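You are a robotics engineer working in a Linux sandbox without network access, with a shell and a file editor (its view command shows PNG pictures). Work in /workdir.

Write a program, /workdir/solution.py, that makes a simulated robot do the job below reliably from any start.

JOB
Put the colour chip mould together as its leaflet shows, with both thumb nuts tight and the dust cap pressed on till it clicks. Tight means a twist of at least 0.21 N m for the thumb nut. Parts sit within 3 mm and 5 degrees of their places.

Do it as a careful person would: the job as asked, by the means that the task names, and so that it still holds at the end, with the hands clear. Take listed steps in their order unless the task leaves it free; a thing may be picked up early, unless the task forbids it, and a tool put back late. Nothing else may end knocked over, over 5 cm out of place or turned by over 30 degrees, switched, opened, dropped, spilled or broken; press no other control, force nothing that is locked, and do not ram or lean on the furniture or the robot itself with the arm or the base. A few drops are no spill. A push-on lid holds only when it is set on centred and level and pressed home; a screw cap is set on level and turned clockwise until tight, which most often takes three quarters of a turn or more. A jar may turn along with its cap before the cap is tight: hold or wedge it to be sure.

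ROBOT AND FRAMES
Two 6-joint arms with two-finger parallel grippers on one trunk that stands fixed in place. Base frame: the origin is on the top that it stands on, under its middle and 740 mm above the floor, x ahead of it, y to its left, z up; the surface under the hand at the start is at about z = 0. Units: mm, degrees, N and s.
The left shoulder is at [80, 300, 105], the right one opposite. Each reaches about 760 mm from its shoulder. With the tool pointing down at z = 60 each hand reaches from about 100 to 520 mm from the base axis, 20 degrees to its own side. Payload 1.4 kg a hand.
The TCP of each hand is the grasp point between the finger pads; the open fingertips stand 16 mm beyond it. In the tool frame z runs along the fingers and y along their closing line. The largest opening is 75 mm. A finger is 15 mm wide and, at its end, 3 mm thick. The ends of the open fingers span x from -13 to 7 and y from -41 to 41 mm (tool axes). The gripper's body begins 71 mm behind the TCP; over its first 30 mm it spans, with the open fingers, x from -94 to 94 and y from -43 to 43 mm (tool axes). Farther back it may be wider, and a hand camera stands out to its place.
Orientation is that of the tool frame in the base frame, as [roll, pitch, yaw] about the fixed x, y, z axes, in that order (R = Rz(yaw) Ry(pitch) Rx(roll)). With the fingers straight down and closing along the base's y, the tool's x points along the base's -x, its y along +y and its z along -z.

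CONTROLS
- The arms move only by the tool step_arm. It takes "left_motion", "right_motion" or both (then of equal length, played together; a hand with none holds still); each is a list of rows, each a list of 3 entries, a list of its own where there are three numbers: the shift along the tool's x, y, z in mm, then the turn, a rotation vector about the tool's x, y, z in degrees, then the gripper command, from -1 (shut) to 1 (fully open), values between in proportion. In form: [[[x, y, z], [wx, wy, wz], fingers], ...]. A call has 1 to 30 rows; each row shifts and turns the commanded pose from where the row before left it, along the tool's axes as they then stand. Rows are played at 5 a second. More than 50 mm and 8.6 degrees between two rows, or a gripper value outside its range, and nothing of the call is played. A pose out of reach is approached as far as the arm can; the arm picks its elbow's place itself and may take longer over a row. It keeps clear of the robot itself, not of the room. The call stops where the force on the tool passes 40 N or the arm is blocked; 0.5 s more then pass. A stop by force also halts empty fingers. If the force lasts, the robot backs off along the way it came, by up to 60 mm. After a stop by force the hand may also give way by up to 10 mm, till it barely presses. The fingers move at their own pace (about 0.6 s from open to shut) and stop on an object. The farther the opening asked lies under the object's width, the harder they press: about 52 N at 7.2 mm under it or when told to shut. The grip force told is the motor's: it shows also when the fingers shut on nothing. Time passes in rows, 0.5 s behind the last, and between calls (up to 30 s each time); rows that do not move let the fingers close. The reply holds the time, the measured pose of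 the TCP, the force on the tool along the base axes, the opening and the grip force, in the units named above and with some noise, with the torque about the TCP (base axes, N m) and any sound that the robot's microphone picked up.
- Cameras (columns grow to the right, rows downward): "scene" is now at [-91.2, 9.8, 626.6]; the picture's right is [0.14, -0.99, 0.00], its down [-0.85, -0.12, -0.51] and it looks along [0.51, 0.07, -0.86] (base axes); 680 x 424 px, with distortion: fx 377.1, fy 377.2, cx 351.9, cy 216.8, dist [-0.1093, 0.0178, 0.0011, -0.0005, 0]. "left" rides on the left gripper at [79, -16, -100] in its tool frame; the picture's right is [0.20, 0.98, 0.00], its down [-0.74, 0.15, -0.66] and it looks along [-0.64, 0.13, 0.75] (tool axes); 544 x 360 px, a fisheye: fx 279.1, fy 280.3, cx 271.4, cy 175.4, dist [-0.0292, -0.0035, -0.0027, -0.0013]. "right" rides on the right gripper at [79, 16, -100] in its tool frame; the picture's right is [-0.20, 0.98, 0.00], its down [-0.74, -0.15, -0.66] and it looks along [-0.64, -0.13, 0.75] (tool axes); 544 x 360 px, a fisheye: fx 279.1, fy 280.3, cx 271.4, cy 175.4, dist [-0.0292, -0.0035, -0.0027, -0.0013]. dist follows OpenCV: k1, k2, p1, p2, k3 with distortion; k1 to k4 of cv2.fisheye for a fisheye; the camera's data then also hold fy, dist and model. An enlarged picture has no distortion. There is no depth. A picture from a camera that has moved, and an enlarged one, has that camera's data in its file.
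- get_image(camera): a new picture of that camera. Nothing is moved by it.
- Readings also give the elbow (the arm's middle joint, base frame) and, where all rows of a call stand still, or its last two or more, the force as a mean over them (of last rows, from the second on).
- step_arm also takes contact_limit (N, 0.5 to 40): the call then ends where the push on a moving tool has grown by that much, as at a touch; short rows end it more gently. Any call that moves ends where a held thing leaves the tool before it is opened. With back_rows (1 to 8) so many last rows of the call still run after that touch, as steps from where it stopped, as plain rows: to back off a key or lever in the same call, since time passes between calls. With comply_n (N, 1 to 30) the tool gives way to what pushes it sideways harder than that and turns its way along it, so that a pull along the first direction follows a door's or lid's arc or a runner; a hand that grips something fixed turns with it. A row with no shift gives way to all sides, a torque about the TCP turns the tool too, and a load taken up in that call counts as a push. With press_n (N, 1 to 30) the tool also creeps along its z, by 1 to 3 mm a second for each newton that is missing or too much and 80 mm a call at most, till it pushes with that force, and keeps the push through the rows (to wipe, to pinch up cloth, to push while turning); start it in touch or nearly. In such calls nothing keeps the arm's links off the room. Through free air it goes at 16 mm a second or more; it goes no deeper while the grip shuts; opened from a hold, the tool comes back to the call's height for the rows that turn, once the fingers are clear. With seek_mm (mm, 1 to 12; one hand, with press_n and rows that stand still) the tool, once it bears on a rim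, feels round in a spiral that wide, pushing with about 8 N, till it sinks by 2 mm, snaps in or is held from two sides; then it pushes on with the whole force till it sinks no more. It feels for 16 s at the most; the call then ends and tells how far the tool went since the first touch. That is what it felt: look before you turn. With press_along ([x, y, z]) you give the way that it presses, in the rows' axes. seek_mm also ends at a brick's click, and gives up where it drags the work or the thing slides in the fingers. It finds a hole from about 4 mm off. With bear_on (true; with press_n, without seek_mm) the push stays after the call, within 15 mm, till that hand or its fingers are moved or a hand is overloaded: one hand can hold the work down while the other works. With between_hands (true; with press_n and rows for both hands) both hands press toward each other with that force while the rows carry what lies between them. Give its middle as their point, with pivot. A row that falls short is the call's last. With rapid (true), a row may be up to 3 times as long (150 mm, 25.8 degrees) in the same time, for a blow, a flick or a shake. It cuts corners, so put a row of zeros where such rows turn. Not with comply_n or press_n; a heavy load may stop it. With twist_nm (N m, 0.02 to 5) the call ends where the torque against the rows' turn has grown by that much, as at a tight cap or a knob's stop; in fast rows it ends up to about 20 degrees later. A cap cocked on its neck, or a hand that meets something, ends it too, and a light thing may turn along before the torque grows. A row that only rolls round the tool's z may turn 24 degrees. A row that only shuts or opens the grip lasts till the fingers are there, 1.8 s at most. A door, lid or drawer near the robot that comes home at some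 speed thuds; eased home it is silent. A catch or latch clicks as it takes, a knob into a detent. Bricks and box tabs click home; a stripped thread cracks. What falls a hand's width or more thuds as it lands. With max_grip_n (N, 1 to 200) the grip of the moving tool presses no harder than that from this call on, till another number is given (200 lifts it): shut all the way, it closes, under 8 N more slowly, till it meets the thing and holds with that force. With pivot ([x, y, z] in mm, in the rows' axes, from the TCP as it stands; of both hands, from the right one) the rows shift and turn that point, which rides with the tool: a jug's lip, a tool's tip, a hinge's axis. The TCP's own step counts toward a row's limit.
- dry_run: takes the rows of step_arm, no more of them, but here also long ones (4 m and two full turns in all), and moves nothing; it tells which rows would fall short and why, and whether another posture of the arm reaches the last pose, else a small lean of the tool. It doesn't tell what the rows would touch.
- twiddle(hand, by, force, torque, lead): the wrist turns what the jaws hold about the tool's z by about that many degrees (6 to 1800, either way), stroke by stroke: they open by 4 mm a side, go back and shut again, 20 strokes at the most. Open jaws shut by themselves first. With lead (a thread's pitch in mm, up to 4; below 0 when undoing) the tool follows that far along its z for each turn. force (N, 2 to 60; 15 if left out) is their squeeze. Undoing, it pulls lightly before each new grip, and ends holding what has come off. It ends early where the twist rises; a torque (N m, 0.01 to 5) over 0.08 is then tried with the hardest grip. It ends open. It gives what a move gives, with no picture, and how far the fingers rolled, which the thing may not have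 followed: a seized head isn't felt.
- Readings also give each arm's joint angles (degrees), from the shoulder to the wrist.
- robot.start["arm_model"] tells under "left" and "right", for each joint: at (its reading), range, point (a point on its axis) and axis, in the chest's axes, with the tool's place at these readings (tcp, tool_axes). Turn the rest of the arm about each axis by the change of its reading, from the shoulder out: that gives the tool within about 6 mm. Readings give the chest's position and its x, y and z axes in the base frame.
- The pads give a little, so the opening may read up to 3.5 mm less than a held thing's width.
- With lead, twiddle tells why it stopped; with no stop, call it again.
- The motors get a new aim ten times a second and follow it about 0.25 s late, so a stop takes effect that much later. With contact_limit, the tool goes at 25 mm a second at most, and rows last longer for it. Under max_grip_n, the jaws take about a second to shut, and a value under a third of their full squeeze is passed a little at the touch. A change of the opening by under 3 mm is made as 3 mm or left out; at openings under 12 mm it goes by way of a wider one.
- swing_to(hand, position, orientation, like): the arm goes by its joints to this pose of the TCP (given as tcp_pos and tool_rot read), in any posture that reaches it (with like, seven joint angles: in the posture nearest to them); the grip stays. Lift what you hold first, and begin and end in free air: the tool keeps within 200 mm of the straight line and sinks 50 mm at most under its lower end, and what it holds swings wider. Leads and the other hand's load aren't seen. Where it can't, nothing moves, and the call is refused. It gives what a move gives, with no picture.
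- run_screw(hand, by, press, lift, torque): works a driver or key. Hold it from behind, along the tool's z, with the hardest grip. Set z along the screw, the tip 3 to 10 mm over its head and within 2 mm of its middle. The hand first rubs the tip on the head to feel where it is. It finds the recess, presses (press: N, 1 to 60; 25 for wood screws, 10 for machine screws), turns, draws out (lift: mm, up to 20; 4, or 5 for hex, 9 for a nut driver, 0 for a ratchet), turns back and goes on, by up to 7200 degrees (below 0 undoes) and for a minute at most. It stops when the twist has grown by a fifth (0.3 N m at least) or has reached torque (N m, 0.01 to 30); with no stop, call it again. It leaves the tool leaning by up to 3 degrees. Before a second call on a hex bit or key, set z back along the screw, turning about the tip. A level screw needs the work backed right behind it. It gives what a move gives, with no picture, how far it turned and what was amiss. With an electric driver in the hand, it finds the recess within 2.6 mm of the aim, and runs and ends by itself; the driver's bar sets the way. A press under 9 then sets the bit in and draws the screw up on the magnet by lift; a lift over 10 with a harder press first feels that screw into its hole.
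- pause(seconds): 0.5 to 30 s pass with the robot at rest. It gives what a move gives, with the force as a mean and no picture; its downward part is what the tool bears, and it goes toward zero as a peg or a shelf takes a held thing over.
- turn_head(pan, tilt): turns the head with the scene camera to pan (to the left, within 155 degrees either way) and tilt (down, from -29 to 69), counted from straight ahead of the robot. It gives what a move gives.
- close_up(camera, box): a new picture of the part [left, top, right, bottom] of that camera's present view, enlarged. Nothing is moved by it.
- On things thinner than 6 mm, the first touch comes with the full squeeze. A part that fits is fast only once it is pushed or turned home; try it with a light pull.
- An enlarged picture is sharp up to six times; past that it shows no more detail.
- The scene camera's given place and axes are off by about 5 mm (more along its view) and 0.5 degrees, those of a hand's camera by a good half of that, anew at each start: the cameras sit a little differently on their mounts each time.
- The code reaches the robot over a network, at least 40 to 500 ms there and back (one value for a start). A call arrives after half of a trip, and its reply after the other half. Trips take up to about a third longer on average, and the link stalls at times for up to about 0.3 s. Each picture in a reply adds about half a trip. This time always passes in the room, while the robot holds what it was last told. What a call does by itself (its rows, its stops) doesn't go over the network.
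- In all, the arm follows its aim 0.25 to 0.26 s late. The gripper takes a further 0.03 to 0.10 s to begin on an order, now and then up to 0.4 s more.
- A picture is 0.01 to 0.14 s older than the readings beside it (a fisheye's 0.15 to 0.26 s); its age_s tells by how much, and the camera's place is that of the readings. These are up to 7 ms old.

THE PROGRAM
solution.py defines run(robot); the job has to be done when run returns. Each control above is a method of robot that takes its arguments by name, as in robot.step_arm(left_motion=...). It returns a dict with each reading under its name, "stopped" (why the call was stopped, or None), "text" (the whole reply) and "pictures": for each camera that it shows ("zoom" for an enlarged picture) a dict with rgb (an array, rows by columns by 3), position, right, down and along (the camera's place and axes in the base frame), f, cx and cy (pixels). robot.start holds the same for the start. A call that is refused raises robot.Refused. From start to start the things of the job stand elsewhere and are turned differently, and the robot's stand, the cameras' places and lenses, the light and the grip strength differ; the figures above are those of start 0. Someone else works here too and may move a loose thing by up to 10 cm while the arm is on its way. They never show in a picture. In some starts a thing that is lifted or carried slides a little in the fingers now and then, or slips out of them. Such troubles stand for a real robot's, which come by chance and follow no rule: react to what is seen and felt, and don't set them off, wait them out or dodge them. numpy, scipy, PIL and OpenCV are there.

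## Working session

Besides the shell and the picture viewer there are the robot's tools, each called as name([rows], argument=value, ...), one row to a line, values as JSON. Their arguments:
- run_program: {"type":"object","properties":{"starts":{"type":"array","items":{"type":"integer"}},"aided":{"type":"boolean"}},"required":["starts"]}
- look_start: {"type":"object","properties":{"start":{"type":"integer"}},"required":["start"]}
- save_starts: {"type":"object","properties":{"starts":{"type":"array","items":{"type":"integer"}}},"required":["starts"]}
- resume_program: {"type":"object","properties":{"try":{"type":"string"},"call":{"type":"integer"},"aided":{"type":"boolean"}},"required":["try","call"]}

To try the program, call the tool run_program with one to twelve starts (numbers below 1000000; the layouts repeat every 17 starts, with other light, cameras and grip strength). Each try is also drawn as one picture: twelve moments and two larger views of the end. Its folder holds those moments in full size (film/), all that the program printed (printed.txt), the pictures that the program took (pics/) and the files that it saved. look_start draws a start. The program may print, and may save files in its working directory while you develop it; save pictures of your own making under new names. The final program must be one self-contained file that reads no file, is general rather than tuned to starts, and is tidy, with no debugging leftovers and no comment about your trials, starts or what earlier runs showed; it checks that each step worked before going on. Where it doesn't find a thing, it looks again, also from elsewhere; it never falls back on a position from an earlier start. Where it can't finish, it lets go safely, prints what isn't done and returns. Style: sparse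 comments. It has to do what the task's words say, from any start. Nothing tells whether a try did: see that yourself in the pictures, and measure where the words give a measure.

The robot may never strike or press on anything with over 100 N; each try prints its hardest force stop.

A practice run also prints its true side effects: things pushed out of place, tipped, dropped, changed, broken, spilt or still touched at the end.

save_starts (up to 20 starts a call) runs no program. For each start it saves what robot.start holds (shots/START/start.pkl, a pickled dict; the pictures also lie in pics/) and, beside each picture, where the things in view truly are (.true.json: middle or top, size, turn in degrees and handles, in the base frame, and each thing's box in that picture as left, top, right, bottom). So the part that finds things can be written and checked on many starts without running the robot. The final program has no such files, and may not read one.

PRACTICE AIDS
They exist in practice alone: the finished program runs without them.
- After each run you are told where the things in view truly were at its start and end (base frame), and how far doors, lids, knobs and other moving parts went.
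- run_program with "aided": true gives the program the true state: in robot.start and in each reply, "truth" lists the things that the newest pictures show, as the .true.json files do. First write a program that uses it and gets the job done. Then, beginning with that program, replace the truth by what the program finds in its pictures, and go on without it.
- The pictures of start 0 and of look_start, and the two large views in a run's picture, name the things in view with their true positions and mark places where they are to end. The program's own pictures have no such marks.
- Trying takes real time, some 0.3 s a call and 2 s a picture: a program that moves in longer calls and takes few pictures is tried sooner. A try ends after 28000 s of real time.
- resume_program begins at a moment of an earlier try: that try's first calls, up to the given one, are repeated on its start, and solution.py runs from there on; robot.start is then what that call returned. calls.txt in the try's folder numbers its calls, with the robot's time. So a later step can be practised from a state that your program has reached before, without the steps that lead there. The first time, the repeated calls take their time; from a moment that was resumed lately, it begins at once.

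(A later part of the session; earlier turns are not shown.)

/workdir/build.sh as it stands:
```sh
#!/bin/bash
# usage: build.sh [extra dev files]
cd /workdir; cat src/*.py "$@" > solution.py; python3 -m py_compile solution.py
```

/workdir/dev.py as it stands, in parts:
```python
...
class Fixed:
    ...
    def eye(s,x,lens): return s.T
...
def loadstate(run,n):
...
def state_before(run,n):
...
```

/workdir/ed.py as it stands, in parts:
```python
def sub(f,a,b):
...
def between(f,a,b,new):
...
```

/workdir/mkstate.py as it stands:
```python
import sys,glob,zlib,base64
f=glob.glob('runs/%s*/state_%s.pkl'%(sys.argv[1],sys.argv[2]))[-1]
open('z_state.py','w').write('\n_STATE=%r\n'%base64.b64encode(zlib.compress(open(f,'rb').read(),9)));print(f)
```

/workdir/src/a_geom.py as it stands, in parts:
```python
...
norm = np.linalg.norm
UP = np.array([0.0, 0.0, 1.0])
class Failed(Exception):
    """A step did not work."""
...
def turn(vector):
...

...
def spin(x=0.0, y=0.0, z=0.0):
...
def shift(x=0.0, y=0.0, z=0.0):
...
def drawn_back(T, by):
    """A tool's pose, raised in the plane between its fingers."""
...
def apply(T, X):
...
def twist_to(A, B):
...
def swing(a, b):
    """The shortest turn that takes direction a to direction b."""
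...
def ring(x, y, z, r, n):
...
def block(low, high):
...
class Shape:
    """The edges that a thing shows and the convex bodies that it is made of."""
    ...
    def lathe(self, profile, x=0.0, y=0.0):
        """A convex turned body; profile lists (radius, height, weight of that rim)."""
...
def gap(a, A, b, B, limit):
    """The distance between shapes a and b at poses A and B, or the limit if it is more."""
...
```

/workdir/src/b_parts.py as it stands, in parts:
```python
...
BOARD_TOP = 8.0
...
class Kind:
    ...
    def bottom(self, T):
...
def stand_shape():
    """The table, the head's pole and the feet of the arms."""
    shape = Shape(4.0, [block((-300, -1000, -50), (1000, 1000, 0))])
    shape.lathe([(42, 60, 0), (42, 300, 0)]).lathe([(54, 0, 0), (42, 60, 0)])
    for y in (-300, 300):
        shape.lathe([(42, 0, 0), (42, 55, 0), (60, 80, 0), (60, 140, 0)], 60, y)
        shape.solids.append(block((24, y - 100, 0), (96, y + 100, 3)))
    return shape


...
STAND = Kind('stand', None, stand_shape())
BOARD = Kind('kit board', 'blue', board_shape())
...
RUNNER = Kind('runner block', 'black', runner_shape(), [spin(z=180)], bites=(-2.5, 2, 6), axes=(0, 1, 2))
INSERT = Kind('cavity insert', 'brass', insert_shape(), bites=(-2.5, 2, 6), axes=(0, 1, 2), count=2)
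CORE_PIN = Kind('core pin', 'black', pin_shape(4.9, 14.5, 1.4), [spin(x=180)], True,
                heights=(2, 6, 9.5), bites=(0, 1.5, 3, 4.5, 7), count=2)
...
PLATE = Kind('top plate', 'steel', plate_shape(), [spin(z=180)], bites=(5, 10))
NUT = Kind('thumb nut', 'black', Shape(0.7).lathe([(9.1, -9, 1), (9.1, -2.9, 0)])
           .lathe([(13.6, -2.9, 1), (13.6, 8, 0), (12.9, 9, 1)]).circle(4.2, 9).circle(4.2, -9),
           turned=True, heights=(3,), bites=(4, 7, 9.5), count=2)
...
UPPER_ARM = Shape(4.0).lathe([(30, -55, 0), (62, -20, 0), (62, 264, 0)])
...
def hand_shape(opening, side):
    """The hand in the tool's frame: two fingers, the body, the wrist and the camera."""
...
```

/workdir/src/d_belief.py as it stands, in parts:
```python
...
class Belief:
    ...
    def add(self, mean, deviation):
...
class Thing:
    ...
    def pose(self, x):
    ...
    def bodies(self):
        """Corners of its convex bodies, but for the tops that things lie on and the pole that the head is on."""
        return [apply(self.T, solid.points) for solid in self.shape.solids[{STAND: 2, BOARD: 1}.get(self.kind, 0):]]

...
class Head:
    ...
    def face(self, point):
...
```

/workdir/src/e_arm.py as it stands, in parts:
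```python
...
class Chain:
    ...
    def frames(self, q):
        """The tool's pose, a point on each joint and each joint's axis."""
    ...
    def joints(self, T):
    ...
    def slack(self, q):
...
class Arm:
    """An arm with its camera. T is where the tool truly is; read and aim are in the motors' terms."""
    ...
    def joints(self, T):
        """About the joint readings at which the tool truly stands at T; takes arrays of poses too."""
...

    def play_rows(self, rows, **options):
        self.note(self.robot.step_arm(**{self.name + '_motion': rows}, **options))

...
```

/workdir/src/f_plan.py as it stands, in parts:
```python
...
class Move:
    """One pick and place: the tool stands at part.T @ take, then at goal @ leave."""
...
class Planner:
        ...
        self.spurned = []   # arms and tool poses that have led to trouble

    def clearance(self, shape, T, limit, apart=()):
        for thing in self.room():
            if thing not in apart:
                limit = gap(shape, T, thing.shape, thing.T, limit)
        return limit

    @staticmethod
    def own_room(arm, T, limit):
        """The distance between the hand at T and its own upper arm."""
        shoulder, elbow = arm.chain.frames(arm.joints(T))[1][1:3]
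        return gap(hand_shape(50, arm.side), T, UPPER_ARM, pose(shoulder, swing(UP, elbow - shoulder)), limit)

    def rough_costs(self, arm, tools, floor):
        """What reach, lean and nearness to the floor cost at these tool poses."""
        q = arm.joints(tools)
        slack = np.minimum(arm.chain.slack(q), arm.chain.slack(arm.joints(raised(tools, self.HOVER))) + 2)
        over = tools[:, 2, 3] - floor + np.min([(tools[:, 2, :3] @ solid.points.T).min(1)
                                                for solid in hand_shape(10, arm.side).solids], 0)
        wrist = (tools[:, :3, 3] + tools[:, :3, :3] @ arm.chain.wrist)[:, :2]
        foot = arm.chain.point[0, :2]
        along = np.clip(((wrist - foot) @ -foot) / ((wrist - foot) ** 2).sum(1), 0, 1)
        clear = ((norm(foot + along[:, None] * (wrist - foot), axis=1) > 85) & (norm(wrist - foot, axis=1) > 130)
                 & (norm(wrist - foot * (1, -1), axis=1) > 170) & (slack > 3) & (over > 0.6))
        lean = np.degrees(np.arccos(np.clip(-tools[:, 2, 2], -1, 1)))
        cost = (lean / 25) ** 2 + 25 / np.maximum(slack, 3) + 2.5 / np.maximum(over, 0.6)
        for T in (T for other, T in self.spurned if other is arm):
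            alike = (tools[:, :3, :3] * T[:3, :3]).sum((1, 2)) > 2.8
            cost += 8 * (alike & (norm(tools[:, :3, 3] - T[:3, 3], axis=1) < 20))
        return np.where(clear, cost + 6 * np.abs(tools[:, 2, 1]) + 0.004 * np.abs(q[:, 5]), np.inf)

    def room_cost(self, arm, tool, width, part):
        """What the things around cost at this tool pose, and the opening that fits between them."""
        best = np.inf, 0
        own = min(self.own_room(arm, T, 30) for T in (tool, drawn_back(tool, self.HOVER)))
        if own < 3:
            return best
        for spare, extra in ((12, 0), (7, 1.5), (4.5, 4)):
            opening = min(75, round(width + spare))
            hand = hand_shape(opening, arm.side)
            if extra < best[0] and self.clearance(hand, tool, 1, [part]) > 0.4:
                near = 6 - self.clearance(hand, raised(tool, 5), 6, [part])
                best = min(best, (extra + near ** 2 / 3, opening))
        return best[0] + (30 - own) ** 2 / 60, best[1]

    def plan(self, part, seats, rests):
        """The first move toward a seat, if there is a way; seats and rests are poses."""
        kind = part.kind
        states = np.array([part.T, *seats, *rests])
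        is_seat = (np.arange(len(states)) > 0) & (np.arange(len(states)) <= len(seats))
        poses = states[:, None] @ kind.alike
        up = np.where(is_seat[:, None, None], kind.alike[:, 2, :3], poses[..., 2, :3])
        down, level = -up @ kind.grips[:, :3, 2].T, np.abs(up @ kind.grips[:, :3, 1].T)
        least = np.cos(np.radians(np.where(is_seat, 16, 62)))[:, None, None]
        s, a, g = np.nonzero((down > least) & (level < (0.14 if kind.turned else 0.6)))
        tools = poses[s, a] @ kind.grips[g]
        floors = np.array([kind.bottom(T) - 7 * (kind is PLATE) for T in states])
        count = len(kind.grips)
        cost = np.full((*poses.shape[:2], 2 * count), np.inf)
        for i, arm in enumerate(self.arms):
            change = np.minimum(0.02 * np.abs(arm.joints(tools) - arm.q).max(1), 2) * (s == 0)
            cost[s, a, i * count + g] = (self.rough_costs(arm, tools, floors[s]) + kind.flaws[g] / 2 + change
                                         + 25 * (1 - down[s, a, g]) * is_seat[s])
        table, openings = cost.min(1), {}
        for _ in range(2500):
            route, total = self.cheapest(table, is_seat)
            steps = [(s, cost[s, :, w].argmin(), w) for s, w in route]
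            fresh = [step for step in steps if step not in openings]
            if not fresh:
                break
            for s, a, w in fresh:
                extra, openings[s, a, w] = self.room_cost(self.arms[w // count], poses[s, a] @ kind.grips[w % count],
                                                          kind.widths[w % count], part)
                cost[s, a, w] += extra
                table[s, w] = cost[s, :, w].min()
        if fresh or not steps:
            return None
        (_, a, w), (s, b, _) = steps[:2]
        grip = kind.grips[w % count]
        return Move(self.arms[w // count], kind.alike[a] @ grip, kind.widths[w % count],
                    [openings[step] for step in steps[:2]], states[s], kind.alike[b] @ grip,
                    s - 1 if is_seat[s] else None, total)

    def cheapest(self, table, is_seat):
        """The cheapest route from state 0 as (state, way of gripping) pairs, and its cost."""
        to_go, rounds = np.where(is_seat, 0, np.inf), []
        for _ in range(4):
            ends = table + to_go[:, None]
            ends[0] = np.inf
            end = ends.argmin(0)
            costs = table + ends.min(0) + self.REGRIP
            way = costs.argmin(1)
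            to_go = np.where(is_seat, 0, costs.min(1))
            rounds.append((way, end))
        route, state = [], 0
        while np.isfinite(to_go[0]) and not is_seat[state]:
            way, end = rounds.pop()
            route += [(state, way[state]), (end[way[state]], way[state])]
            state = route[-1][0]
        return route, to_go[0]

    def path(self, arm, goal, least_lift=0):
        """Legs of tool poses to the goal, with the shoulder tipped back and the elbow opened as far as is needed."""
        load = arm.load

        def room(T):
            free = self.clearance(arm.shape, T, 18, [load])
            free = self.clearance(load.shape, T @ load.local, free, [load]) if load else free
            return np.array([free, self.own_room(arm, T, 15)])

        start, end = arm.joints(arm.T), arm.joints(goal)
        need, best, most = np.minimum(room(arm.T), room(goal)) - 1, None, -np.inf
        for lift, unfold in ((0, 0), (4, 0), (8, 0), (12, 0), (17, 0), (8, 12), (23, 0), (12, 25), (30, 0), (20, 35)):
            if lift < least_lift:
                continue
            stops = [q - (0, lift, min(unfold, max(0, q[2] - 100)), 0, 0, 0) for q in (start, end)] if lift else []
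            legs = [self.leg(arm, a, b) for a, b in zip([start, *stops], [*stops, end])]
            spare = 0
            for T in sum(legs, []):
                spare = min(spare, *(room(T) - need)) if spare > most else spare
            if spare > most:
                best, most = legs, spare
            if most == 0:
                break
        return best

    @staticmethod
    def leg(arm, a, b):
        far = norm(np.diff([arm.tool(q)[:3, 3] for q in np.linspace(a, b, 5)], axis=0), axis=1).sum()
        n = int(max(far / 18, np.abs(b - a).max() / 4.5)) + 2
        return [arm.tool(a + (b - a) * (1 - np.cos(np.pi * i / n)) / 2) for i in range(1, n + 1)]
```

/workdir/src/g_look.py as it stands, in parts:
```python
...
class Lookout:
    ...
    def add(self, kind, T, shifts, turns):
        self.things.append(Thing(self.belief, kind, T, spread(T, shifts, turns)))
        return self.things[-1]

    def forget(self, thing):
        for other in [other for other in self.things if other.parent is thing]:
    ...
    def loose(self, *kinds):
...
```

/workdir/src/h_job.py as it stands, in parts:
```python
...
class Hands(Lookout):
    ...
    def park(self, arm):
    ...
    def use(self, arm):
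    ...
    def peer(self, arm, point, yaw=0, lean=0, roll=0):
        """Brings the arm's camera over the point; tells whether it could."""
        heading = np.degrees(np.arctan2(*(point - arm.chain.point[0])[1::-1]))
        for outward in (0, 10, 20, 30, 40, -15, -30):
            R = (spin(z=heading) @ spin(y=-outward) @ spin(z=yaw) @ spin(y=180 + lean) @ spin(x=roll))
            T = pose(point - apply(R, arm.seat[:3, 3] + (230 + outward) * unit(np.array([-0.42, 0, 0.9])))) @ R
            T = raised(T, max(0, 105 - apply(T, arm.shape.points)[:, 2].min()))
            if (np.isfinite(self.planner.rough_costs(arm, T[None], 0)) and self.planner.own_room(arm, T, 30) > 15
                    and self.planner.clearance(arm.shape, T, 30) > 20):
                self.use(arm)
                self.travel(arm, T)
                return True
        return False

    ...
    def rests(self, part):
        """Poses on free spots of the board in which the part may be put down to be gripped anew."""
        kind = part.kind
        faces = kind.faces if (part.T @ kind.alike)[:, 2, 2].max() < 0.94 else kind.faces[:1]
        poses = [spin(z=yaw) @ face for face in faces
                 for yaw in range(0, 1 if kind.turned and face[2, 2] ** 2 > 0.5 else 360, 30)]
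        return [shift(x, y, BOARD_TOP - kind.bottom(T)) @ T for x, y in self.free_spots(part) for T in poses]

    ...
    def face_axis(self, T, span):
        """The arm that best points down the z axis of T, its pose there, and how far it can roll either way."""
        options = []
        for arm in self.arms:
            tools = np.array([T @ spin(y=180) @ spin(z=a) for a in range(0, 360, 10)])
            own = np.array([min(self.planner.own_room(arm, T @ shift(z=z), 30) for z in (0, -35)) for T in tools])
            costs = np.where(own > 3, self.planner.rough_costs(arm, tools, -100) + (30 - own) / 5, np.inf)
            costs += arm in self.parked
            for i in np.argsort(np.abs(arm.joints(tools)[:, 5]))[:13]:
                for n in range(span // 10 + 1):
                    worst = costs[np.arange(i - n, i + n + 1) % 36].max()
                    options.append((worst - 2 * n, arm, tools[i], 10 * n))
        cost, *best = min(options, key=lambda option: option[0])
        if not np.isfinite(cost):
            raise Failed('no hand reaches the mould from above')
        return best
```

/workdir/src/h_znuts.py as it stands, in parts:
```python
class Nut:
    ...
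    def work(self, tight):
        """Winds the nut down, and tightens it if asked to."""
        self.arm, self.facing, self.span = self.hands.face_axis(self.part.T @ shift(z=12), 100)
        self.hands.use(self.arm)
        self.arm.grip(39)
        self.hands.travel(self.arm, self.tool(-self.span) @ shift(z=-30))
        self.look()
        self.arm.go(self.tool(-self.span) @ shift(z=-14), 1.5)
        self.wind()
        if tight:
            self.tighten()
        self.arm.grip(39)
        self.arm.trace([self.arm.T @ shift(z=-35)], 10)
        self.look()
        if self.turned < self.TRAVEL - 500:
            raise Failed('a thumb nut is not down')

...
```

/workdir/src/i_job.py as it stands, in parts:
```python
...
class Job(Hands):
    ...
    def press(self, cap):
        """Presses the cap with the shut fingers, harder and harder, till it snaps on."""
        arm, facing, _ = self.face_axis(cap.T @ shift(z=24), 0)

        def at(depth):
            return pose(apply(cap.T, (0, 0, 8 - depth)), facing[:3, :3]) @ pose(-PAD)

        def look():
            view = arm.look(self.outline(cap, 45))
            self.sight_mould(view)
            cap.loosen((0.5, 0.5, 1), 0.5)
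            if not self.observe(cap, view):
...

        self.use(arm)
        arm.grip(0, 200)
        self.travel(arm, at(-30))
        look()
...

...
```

View /workdir/v/a.png

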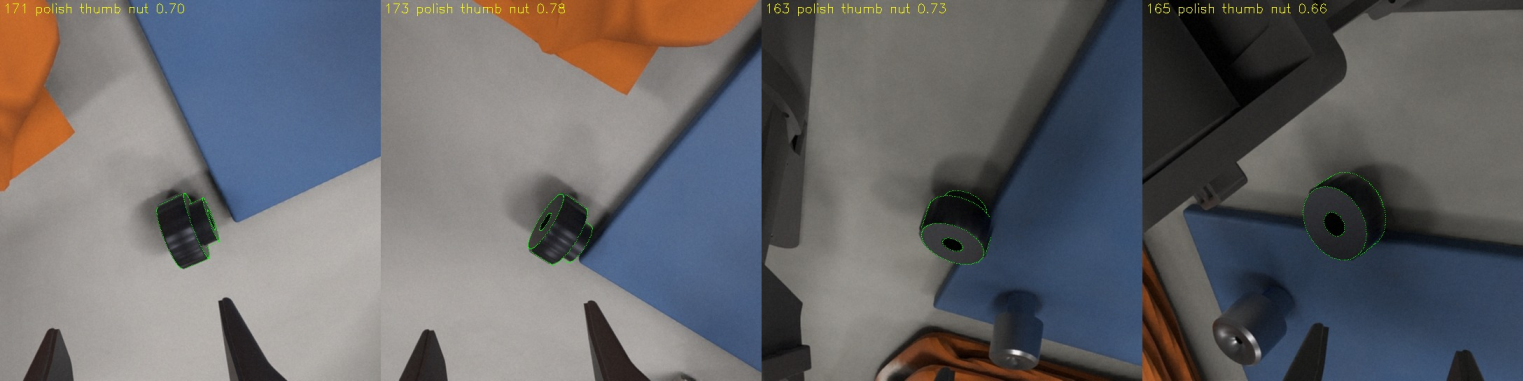

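```bash
cd /workdir; cat > e1.py <<'E'
from ed import *
sub('b_parts.py','''    """The table, the head's pole and the feet of the arms."""
    shape = Shape(4.0, [block((-300, -1000, -50), (1000, 1000, 0))])
    shape.lathe([(42, 60, 0), (42, 300, 0)])''','''    """The head's pole and the feet of the arms."""
    shape = Shape(4.0).lathe([(42, 60, 0), (42, 300, 0)])''')
sub('d_belief.py','''but for the tops that things lie on and the pole that the head is on."""
        return [apply(self.T, solid.points) for solid in self.shape.solids[{STAND: 2, BOARD: 1}.get(self.kind, 0):]]''',
'''but for the board that things lie on and the pole that the head is on."""
        return [apply(self.T, solid.points) for solid in self.shape.solids[self.kind in (STAND, BOARD):]]''')
sub('g_look.py','''        return self.things

''','''        return self.things[1:]

''')
sub('e_arm.py','''    def play_rows(self''','''    def can(self, legs, *poses):
        """Whether the robot finds these legs, and then these poses, in reach and clear of itself."""
        way = sum(legs, [])[::-1]
        aims = [self.aim, *map(self.reading, [*way[::len(way) // (30 - len(poses)) + 1][::-1], *poses])]
        rows = [[*twist_to(a, b).reshape(2, 3).tolist(), self.fingers] for a, b in zip(aims, aims[1:])]
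        return 'short' not in self.robot.dry_run(**{self.name + '_motion': rows})['text']

    def play_rows(self''')
between('f_plan.py','    def clearance(self','    def rough_costs(','''    def clearance(self, shape, T, limit, apart=()):
        limit = min(limit, apply(T, shape.points)[:, 2].min())
        for thing in self.room():
            if thing not in apart:
                limit = gap(shape, T, thing.shape, thing.T, limit)
        return limit

    def own_cost(self, arm, tool):
        """What the hand's nearness to its upper arm and to the stand costs at this pose and above it."""
        hand, free = hand_shape(50, arm.side), 40
        for T in (tool, drawn_back(tool, self.HOVER)):
            shoulder, elbow = arm.chain.frames(arm.joints(T))[1][1:3]
            free = gap(hand, T, UPPER_ARM, pose(shoulder, swing(UP, elbow - shoulder)), free)
            free = gap(hand, T, STAND.shape, np.eye(4), free)
        return (40 - free) ** 2 / 150 if free > -22 else np.inf

    def allowed(self, arm, tool, *more):
        """Whether the robot would take the hand to this pose and on to more; near itself it is asked."""
        cost = max(self.own_cost(arm, T) for T in (tool, *more))
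        legs = self.legs(arm, drawn_back(tool, self.HOVER), 12, 25)
        around = [pose(p) @ tool for p in ring(0, 0, -2, 4, 4)]
        return cost == 0 or np.isfinite(cost) and arm.can(legs, *around, *more)

''')
sub('f_plan.py',"(norm(wrist - foot, axis=1) > 130)","(norm(wrist - foot, axis=1) > 110)")
sub('f_plan.py','''        own = min(self.own_room(arm, T, 30) for T in (tool, drawn_back(tool, self.HOVER)))
        if own < 3:
            return best
''','')
sub('f_plan.py','''        return best[0] + (30 - own) ** 2 / 60, best[1]
''','''        return best[0] + self.own_cost(arm, tool), best[1]
''')
between('f_plan.py','    def plan(self','    def cheapest(','''    def plan(self, part, seats, rests):
        """The first move toward a seat, if there is a way; seats and rests are poses."""
        kind = part.kind
        states = np.array([part.T, *seats, *rests])
        is_seat = (np.arange(len(states)) > 0) & (np.arange(len(states)) <= len(seats))
        poses, count = states[:, None] @ kind.alike, len(kind.grips)
        cost = self.cost_table(kind, poses, is_seat)
        table, openings, cleared, refusals = cost.min(1), {}, set(), 0
        for _ in range(4000):
            route, total = self.cheapest(table, is_seat)
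            if not route or refusals > 80:
                break
            steps = [(s, cost[s, :, w].argmin(), w) for s, w in route]
            fresh = [step for step in steps if step not in openings]
            for s, a, w in fresh or [step for step in steps if step not in cleared][:1]:
                arm, tool = self.arms[w // count], poses[s, a] @ kind.grips[w % count]
                if fresh:
                    extra, openings[s, a, w] = self.room_cost(arm, tool, kind.widths[w % count], part)
                    cost[s, a, w] += extra
                elif self.allowed(arm, tool):
                    cleared.add((s, a, w))
                else:
                    refusals += 1
                    cost[s, :, w - w % count:][:, :count] += 5 * self.alike(poses[s, :, None] @ kind.grips, tool, 10)
                    cost[s, a, w] = np.inf
                table[s] = cost[s].min(0)
            if cleared.issuperset(steps):
                (_, a, w), (s, b, _) = steps[:2]
                grip = kind.grips[w % count]
                return Move(self.arms[w // count], kind.alike[a] @ grip, kind.widths[w % count],
                            [openings[step] for step in steps[:2]], states[s], kind.alike[b] @ grip,
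                            s - 1 if is_seat[s] else None, total)

    def cost_table(self, kind, poses, is_seat):
        """Rough costs by state, by turn that leaves the part alike, and by arm and grip."""
        up = np.where(is_seat[:, None, None], kind.alike[:, 2, :3], poses[..., 2, :3])
        down, level = -up @ kind.grips[:, :3, 2].T, np.abs(up @ kind.grips[:, :3, 1].T)
        least = np.cos(np.radians(np.where(is_seat, 16, 62)))[:, None, None]
        s, a, g = np.nonzero((down > least) & (level < (0.14 if kind.turned else 0.6)))
        tools = poses[s, a] @ kind.grips[g]
        floors = np.array([kind.bottom(T) - 7 * (kind is PLATE) for T in poses[:, 0]])
        tipped = np.abs(up[:, 0]).max(1) < 0.99
        cost = np.full((*poses.shape[:2], 2 * len(kind.grips)), np.inf, np.float32)
        for i, arm in enumerate(self.arms):
            change = np.minimum(0.02 * np.abs(arm.joints(tools) - arm.q).max(1), 2) * (s == 0)
            cost[s, a, i * len(kind.grips) + g] = (self.rough_costs(arm, tools, floors[s]) + kind.flaws[g] / 2 + change
                                                   + 25 * (1 - down[s, a, g]) * is_seat[s] + 3 * tipped[s])
        return cost

''')
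sub('f_plan.py','''            alike = (tools[:, :3, :3] * T[:3, :3]).sum((1, 2)) > 2.8
            cost += 8 * (alike & (norm(tools[:, :3, 3] - T[:3, 3], axis=1) < 20))
''','''            cost += 8 * self.alike(tools, T, 22)
''')
sub('f_plan.py','''    def rough_costs(''','''    @staticmethod
    def alike(tools, T, within):
        """Which of the poses lie within so many mm and degrees of T."""
        cosine = ((tools[..., :3, :3] * T[:3, :3]).sum((-2, -1)) - 1) / 2
        return (cosine > np.cos(np.radians(within))) & (norm(tools[..., :3, 3] - T[:3, 3], axis=-1) < within)

    def rough_costs(''')
between('f_plan.py','    def path(self','    @staticmethod\n    def leg','''    def path(self, arm, goal, least_lift=0):
        """The lowest way to the goal that keeps clear of the room and of the robot, else the nearest to that."""
        load = arm.load

        def room(T):
            free = self.clearance(arm.shape, T, 18, [load])
            if load:
                free = self.clearance(load.shape, T @ load.local, free, [load])
                free = gap(load.shape, T @ load.local, STAND.shape, np.eye(4), free)
            return free

        need, tight = min(room(arm.T), room(goal)) - 1, []
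        for lift, unfold in ((0, 0), (4, 0), (8, 0), (12, 0), (17, 0), (8, 12), (23, 0), (12, 25), (30, 0), (20, 35)):
            if lift >= least_lift:
                legs = self.legs(arm, goal, lift, unfold)
                lack = max(0, need - min(room(T) for T in sum(legs, [])))
                if not lack and arm.can(legs):
                    return legs
                tight.append((lack, legs))
        tight.sort(key=lambda way: way[0])
        return next((legs for lack, legs in tight if 0 < lack < 10 and arm.can(legs)), tight[0][1])

    def legs(self, arm, goal, lift, unfold):
        """Legs of tool poses to the goal, with the shoulder tipped back and the elbow opened on the way."""
        start, end = arm.joints(arm.T), arm.joints(goal)
        stops = [q - (0, lift, np.clip(q[2] - 100, 0, unfold), 0, 0, 0) for q in (start, end)] if lift else []
        return [self.leg(arm, a, b) for a, b in zip([start, *stops], [*stops, end])]

''')
sub('h_job.py','''            if (np.isfinite(self.planner.rough_costs(arm, T[None], 0)) and self.planner.own_room(arm, T, 30) > 15
                    and self.planner.clearance(arm.shape, T, 30) > 20):
''','''            if (np.isfinite(self.planner.rough_costs(arm, T[None], 0)) and self.planner.clearance(arm.shape, T, 30) > 20
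                    and self.planner.allowed(arm, T)):
''')
between('h_job.py','        faces = kind.faces if (part.T','        return [shift(x, y, BOARD_TOP','''        faces = kind.faces[:1]
        if (part.T @ kind.alike)[:, 2, 2].max() < 0.94:
            stubby = kind.half[2] < 1.35 * kind.half[0]
            tips = ((0, 15), (0, -15), (15, 0), (-15, 0))[:stubby * (1 if kind.turned else 4)]
            faces = kind.faces + [spin(*tip) for tip in tips]
        poses = [spin(z=yaw) @ face for face in faces
                 for yaw in range(0, 1 if kind.turned and face[2, 2] ** 2 > 0.99 else 360, 30)]
''')
between('h_job.py','        options = []\n        for arm in self.arms:',None,'''        options = []
        for arm in self.arms:
            tools = np.array([T @ spin(y=180) @ spin(z=a) for a in range(0, 360, 10)])
            costs = self.planner.rough_costs(arm, tools, -100) + [self.planner.own_cost(arm, T) / 2 for T in tools]
            for i in np.argsort(np.abs(arm.joints(tools)[:, 5]))[:19]:
                for n in range(span // 50, span // 10 + 1):
                    worst = costs[np.arange(i - n, i + n + 1) % 36].max()
                    options.append((worst - 2 * n + (arm in self.parked), arm, tools[i], 10 * n))
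        for cost, arm, tool, span in sorted(options, key=lambda option: option[0])[:150]:
            rolls = [tool @ spin(z=a) for a in np.linspace(-span, span, span // 10 + 1)]
            if np.isfinite(cost):
                self.use(arm)
                if self.planner.allowed(arm, *rolls):
                    return arm, tool, span
        raise Failed('no hand reaches the mould from above')
''')
sub('h_znuts.py','''        self.hands.use(self.arm)
''','')
sub('i_job.py','''        self.use(arm)
        arm.grip(0, 200)''','''        arm.grip(0, 200)''')
E
python3 e1.py; cat >> dev.py <<'E'
def fresh(J):
    J.things[0].shape=STAND.shape;J.planner.spurned=[];J.attempt=None;J.use=lambda a:None
    return J
_ASK=[0]
def _can(s,legs,*poses):
    _ASK[0]+=1;return True
def offline(): Arm.can=_can
def route(J,p,seats=None):
    import time
    seats=seats or [s for s in J.seats if s.kind is p.kind and not s.part]
    t=time.time();_ASK[0]=0;m=J.plan(p,seats)
    print(p.kind.name,p.T[:3,3],p.T[:3,2],'%.1fs'%(time.time()-t),'asked',_ASK[0])
    if m:
        T=p.T@m.take;G=m.goal@m.leave
        print('   ',m.arm.name,'cost %.1f own %.1f'%(m.cost,J.planner.own_cost(m.arm,T)),T[:3,3].round(),'z',T[:3,2],'x',T[:3,0],m.arm.joints(T).round(),'->',G[:3,3].round(),G[:3,2],m.goal[:3,2],m.seat,m.opening)
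    return m
E
cat > t.py <<'E'
from dev import *
offline()
for run,n,kind in (('025_start41',566,NUT),('025_start43',None,NUT),('025_start37',None,INSERT),('021_start17',200,CORE_PIN),('021_start26',67,RUNNER)):
    J=fresh(loadstate(run,n) if n else state_before(run,163 if kind is NUT else 46))
    for p in J.loose(kind): route(J,p)
J=fresh(loadstate('025_start36',134));p=J.add(INSERT,pose((155,400,18.5),swing(UP,np.array([-.23,0,.97]))@turn([0,0,135])),1,1);route(J,p)
J=fresh(state_before('025_start37',46))
for s in J.seats[8:10]:
    a,T,span=J.face_axis(s.T@shift(z=12),100);print(a.name,T[:3,3],span,a.joints(T),[round(J.planner.own_cost(a,T@spin(z=r))) for r in np.linspace(-span,span,7)])
E
python3 t.py
```

```text
thumb nut [ 450.93 -423.28   13.58] [-0.07 -1.    0.01] 0.7s asked 0
    right cost 53.4 own 0.0 [ 451. -429.   20.] z [ 0.04  0.49 -0.87] x [0.06 0.87 0.49] [-34.  52.  65.  77.  63.  58.] -> [210. 182.  26.] [ 0.35  0.61 -0.71] [0.13 0.22 0.97] None [39, 39]
thumb nut [ 163.63 -319.37   10.  ] [-0.11  0.07  0.99] 1.2s asked 1
    right cost 42.8 own 19.0 [ 163. -320.   25.] z [-0.07  0.12 -0.99] x [-0.69  0.72  0.13] [-26. -18. 145.  61.  86.  21.] -> [ 252. -165.   90.] [ 0.23 -0.13 -0.97] [-0.  0.  1.] 0 [39, 39]
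cavity insert [151.16 288.35  19.79] [-0.25 -0.    0.97] 0.9s asked 0
core pin [434.46 183.88  22.8 ] [-0.  0.  1.] 1.5s asked 0
    left cost 19.5 own 0.0 [432. 185.  41.] z [ 0.12 -0.05 -0.99] x [-0.93  0.34 -0.13] [17. 27. 88. 56. 88. -3.] -> [239.   1.  61.] [ 0.12 -0.04 -0.99] [0. 0. 1.] 0 [22, 22]
core pin [492.15  45.89   4.76] [0.99 0.   0.15] 3.4s asked 0
    left cost 73.6 own 0.0 [486.  46.  17.] z [ 0.51  0.   -0.86] x [-0.86 -0.   -0.51] [ 34.  34.  86.  32. 105.  30.] -> [305. 200.  26.] [ 0.33  0.19 -0.92] [0.87 0.5  0.  ] None [22, 22]
runner block [207.98 259.96   9.96] [-0.19  0.98  0.01] 2.8s asked 1
    left cost 55.8 own 6.2 [207. 265.  19.] z [ 0.11 -0.59 -0.8 ] x [ 0.16 -0.79  0.6 ] [-39.  -4. 152.  54.  59.  56.] -> [311. 101.  30.] [-0.   -0.61 -0.79] [-0.   -0.26  0.97] None [54, 54]
cavity insert [155.  400.   18.5] [-0.23  0.    0.97] 0.4s asked 1
    left cost 40.3 own 12.1 [150. 401.  36.] z [ 0.32 -0.09 -0.94] x [ 0.65 -0.7   0.29] [-82. -23. 149.  60.  72.  53.] -> [246.  87.  49.] [ 0.    0.13 -0.99] [-0.  0.  1.] 0 [54, 54]
left [132.54 210.64  84.83] 20 [ 45.35 -33.18 136.65  70.72  96.19  38.69] [17, 16, 14, 12, 10, 11, 18]
left [140.56  50.85  85.84] 80 [ 71.35   4.36 108.76  64.08  98.04  34.8 ] [9, 16, 14, 1, 0, 1, 13]
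```

```bash
cd /workdir; grep STATE runs/025_start37/log.txt | head -3; cat > z_exp.py <<'E'

def _resumed(job):
    P=job.planner
    for s in job.seats[8:10]:
        T0=s.T@shift(z=6)
        for arm in job.arms:
            job.use(arm);job.park(arm);line='';own=''
            for a in range(0,360,10):
                T=T0@spin(y=180)@spin(z=a);q=arm.joints(T)
                if arm.chain.slack(q)<2: line+=' .  ';own+=' .  ';continue
                ok=arm.can(P.legs(arm,drawn_back(T,45),12,25),T)
                line+=' OK ' if ok else ' no ';own+='%3.0f '%min(P.own_cost(arm,T),99)
            print(arm.name,T0[:3,3]);print(line);print(own)
    part=min(job.loose(INSERT),key=lambda p:p.T[0,3]);k=INSERT;print(part.T)
    for arm in job.arms:
        tools=part.T@k.grips;ok=(tools[:,2,2]<-.6)&(abs(tools[:,2,1])<.6)&(arm.chain.slack(arm.joints(tools))>2)&(k.flaws<2.5)&(k.flaws>1)
        for g in np.flatnonzero(ok):
            T=tools[g];c=P.clearance(hand_shape(round(k.widths[g]+7),arm.side),T,9,[part])
            if c>-3: print(arm.name,T[:3,2]*10,T[:3,0]*10,'rough %.0f own %.0f room %.1f'%(P.rough_costs(arm,T[None],k.bottom(part.T))[0],P.own_cost(arm,T),c),arm.can(P.legs(arm,drawn_back(T,45),12,25),T))
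_r0=_resumed
def _resumed(job):
    job.things[0].shape=STAND.shape;_r0(job)
E
N=$(grep STATE runs/025_start37/log.txt | sed -n 3p | awk '{print $NF}'); echo $N; python3 mkstate.py 025_start37 $N; ./build.sh z_debug.py z_exp.py z_state.py
```

```text
  291 STATE learning the errors of the left arm 38
  294 STATE learning the errors of the right arm 42
  313 STATE setting in the runner block 51
51
runs/025_start37/state_51.pkl
```

```bash
cd /workdir; ls; wc -l src/*.py; cat z_exp.py
```

```text
__pycache__
an4.py
build.sh
cal.pkl
cal.py
dev.py
dims.py
e1.py
ed.py
errfit.py
exp1.py
exp2.py
exp3.py
exp4.py
fing.py
fits.pkl
kin.py
lg.sh
mkstate.py
mont.py
mounts.pkl
pics
rect.py
runs
shots
show.py
solution.py
src
start0
t.py
t1.py
t2.py
t3.py
t4.py
tscan.py
v
z_debug.py
z_exp.py
z_state.py
z_truth.py
  210 src/a_geom.py
  168 src/b_parts.py
  264 src/c_vision.py
  131 src/d_belief.py
  215 src/e_arm.py
  178 src/f_plan.py
  234 src/g_look.py
  313 src/h_job.py
  100 src/h_znuts.py
  219 src/i_job.py
 2032 total

def _resumed(job):
    P=job.planner
    for s in job.seats[8:10]:
        T0=s.T@shift(z=6)
        for arm in job.arms:
            job.use(arm);job.park(arm);line='';own=''
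            for a in range(0,360,10):
                T=T0@spin(y=180)@spin(z=a);q=arm.joints(T)
                if arm.chain.slack(q)<2: line+=' .  ';own+=' .  ';continue
                ok=arm.can(P.legs(arm,drawn_back(T,45),12,25),T)
                line+=' OK ' if ok else ' no ';own+='%3.0f '%min(P.own_cost(arm,T),99)
            print(arm.name,T0[:3,3]);print(line);print(own)
    part=min(job.loose(INSERT),key=lambda p:p.T[0,3]);k=INSERT;print(part.T)
    for arm in job.arms:
        tools=part.T@k.grips;ok=(tools[:,2,2]<-.6)&(abs(tools[:,2,1])<.6)&(arm.chain.slack(arm.joints(tools))>2)&(k.flaws<2.5)&(k.flaws>1)
        for g in np.flatnonzero(ok):
            T=tools[g];c=P.clearance(hand_shape(round(k.widths[g]+7),arm.side),T,9,[part])
            if c>-3: print(arm.name,T[:3,2]*10,T[:3,0]*10,'rough %.0f own %.0f room %.1f'%(P.rough_costs(arm,T[None],k.bottom(part.T))[0],P.own_cost(arm,T),c),arm.can(P.legs(arm,drawn_back(T,45),12,25),T))
_r0=_resumed
def _resumed(job):
    job.things[0].shape=STAND.shape;_r0(job)
```

resume_program(try="025_start37", call=51, aided=true)

```text
start 37: the program ran to its end; ended at 117 s after 110 calls; force stops 0; side effects: none; picture: runs/026_start37/film.png
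truly, at the start (base frame, mm): mould bolster middle [146.0, 131.0, 40.0], turned -87.0 degrees; cavity insert middle [256.0, 157.0, 21.0], turned 105.0 degrees; guide pin middle [447.0, 168.0, 29.0], turned 105.0 degrees; core pin middle [448.0, 246.0, 23.0], turned -121.0 degrees; cavity insert middle [154.0, 288.0, 19.0], turned -31.0 degrees; guide pin middle [451.0, 139.0, 29.0], turned -62.0 degrees; core pin middle [486.0, -138.0, 12.0], turned -46.0 degrees; runner block middle [335.0, 312.0, 21.0], turned -177.0 degrees; top plate middle [390.0, -5.0, 23.0], turned -90.0 degrees; sprue bush middle [384.0, -264.0, 25.0], turned -136.0 degrees; locating ring middle [321.0, -260.0, 14.0], turned -174.0 degrees; dust cap middle [157.0, -280.0, 13.0], turned 10.0 degrees; thumb nut middle [461.0, -230.0, 17.0], turned 57.0 degrees; thumb nut middle [231.0, -268.0, 17.0], turned -32.0 degrees; orange t-shirt middle [353.0, 464.0, 32.0], its own corners (two of the hem, then the upper outer ends) [[393.0, 417.0, 2.0], [353.0, 481.0, 1.0], [372.0, 575.0, 7.0], [422.0, 495.0, 13.0]], the middle of its top edge [374.0, 584.0, 4.0], 19% lying open; folded orange t-shirt middle [281.0, -428.0, 31.0], turned -89.0 degrees
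truly, at the end (base frame, mm): mould bolster middle [146.0, 131.0, 40.0], turned -87.0 degrees; cavity insert middle [256.0, 157.0, 21.0], turned 105.0 degrees; guide pin middle [447.0, 168.0, 29.0], turned 105.0 degrees; core pin middle [448.0, 246.0, 23.0], turned -121.0 degrees; cavity insert middle [154.0, 288.0, 19.0], turned -31.0 degrees; guide pin middle [451.0, 139.0, 29.0], turned -62.0 degrees; core pin middle [486.0, -138.0, 12.0], turned -46.0 degrees; runner block middle [335.0, 312.0, 21.0], turned -177.0 degrees; top plate middle [390.0, -5.0, 23.0], turned -90.0 degrees; sprue bush middle [384.0, -264.0, 25.0], turned -136.0 degrees; locating ring middle [321.0, -260.0, 14.0], turned -174.0 degrees; dust cap middle [157.0, -280.0, 13.0], turned 10.0 degrees; thumb nut middle [461.0, -230.0, 17.0], turned 57.0 degrees; thumb nut middle [231.0, -268.0, 17.0], turned -32.0 degrees; orange t-shirt middle [353.0, 464.0, 32.0], its own corners (two of the hem, then the upper outer ends) [[393.0, 417.0, 2.0], [353.0, 481.0, 1.0], [372.0, 575.0, 7.0], [422.0, 495.0, 13.0]], the middle of its top edge [374.0, 584.0, 4.0], 19% lying open; folded orange t-shirt middle [281.0, -428.0, 31.0], turned -89.0 degrees
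OK  OK 
  1   3   7  12  23  25  20  18  19  23  23  13  .   .   .   .   .   .   .   .   .   .   .    8  13  14  15  19  15   8   3   0   0   0   0   0 
right [142.9  51.2  78.5]
 .   .   .   .   .   .   .   OK  OK  OK  OK  OK  OK  OK  OK  OK  OK  OK  OK  OK  OK  OK  OK  OK  OK  OK  OK  OK  OK  OK  OK  OK  .   .   .   .  
 .   .   .   .   .   .   .   18  19  23  23  13   5   2   1   0   0   0   0   0   3   8  16  20  16  14  13   7   3   0   0   0  .   .   .   .  
[[  0.8   0.5  -0.2 151. ]
 [ -0.5   0.9  -0.  288.5]
 [  0.2   0.1   1.   19.6]
 [  0.    0.    0.    1. ]]
left [ 1.1 -2.2 -9.7] [ 5.4  8.3 -1.3] rough inf own inf room 9.0 False
left [ 1.8 -1.1 -9.8] [ 5.2  8.5 -0. ] rough inf own inf room 9.0 False
left [ 2.5  0.  -9.7] [4.9 8.6 1.3] rough inf own inf room 7.7 False
left [ 4.2  3.3 -8.5] [-3.6 -8.  -4.9] rough inf own inf room 9.0 False
left [ 3.7  2.2 -9. ] [-4.1 -8.3 -3.7] rough inf own inf room 9.0 False
left [ 3.1  1.1 -9.4] [-4.6 -8.5 -2.5] rough inf own inf room 9.0 False
left [ 2.5  0.  -9.7] [-4.9 -8.6 -1.3] rough inf own inf room 8.1 False
left [ 1.8 -1.1 -9.8] [-5.2 -8.5  0. ] rough inf own inf room 7.2 False
left [ 1.1 -2.2 -9.7] [-5.4 -8.3  1.3] rough 4 own inf room 8.1 False
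left [ 0.4 -3.3 -9.4] [-5.5 -8.   2.5] rough 4 own inf room 9.0 False
left [-0.3 -4.3 -9. ] [-5.5 -7.5  3.7] rough 5 own inf room 9.0 False
left [-1.  -5.2 -8.5] [-5.4 -6.8  4.9] rough 5 own inf room 9.0 False
left [-1.7 -6.1 -7.7] [-5.2 -6.1  5.9] rough 7 own inf room 8.2 False
left [ 5.5 -1.9 -8.1] [-6.8  4.7 -5.7] rough inf own inf room 9.0 False
left [ 4.6 -1.3 -8.8] [-7.4  4.9 -4.6] rough inf own inf room 9.0 False
left [ 3.6 -0.7 -9.3] [-7.9  5.  -3.4] rough inf own inf room 9.0 False
left [ 2.5  0.  -9.7] [-8.3  5.1 -2.1] rough inf own inf room 9.0 False
left [ 1.4  0.7 -9.9] [-8.6  5.  -0.9] rough 3 own inf room 9.0 False
left [ 0.2  1.3 -9.9] [-8.7  4.9  0.4] rough 3 own inf room 9.0 False
left [-0.9  2.  -9.8] [-8.7  4.7  1.7] rough 3 own inf room 9.0 False
left [-2.   2.6 -9.5] [-8.5  4.4  3. ] rough 3 own inf room 7.9 False
left [-3.1  3.1 -9. ] [-8.1  4.   4.2] rough 4 own inf room 2.2 False
left [-4.1  3.6 -8.4] [-7.7  3.6  5.3] rough 6 own inf room -0.7 False
left [ 2.5  0.  -9.7] [ 8.3 -5.1  2.1] rough inf own inf room 9.0 False
left [ 5.5 -1.9 -8.1] [ 6.8 -4.7  5.7] rough inf own inf room 9.0 False
left [ 6.3 -2.5 -7.3] [ 6.  -4.4  6.7] rough inf own inf room 0.7 False
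right [ 5.   5.3 -6.9] [-2.4 -6.8 -6.9] rough inf own inf room -2.2 False
```

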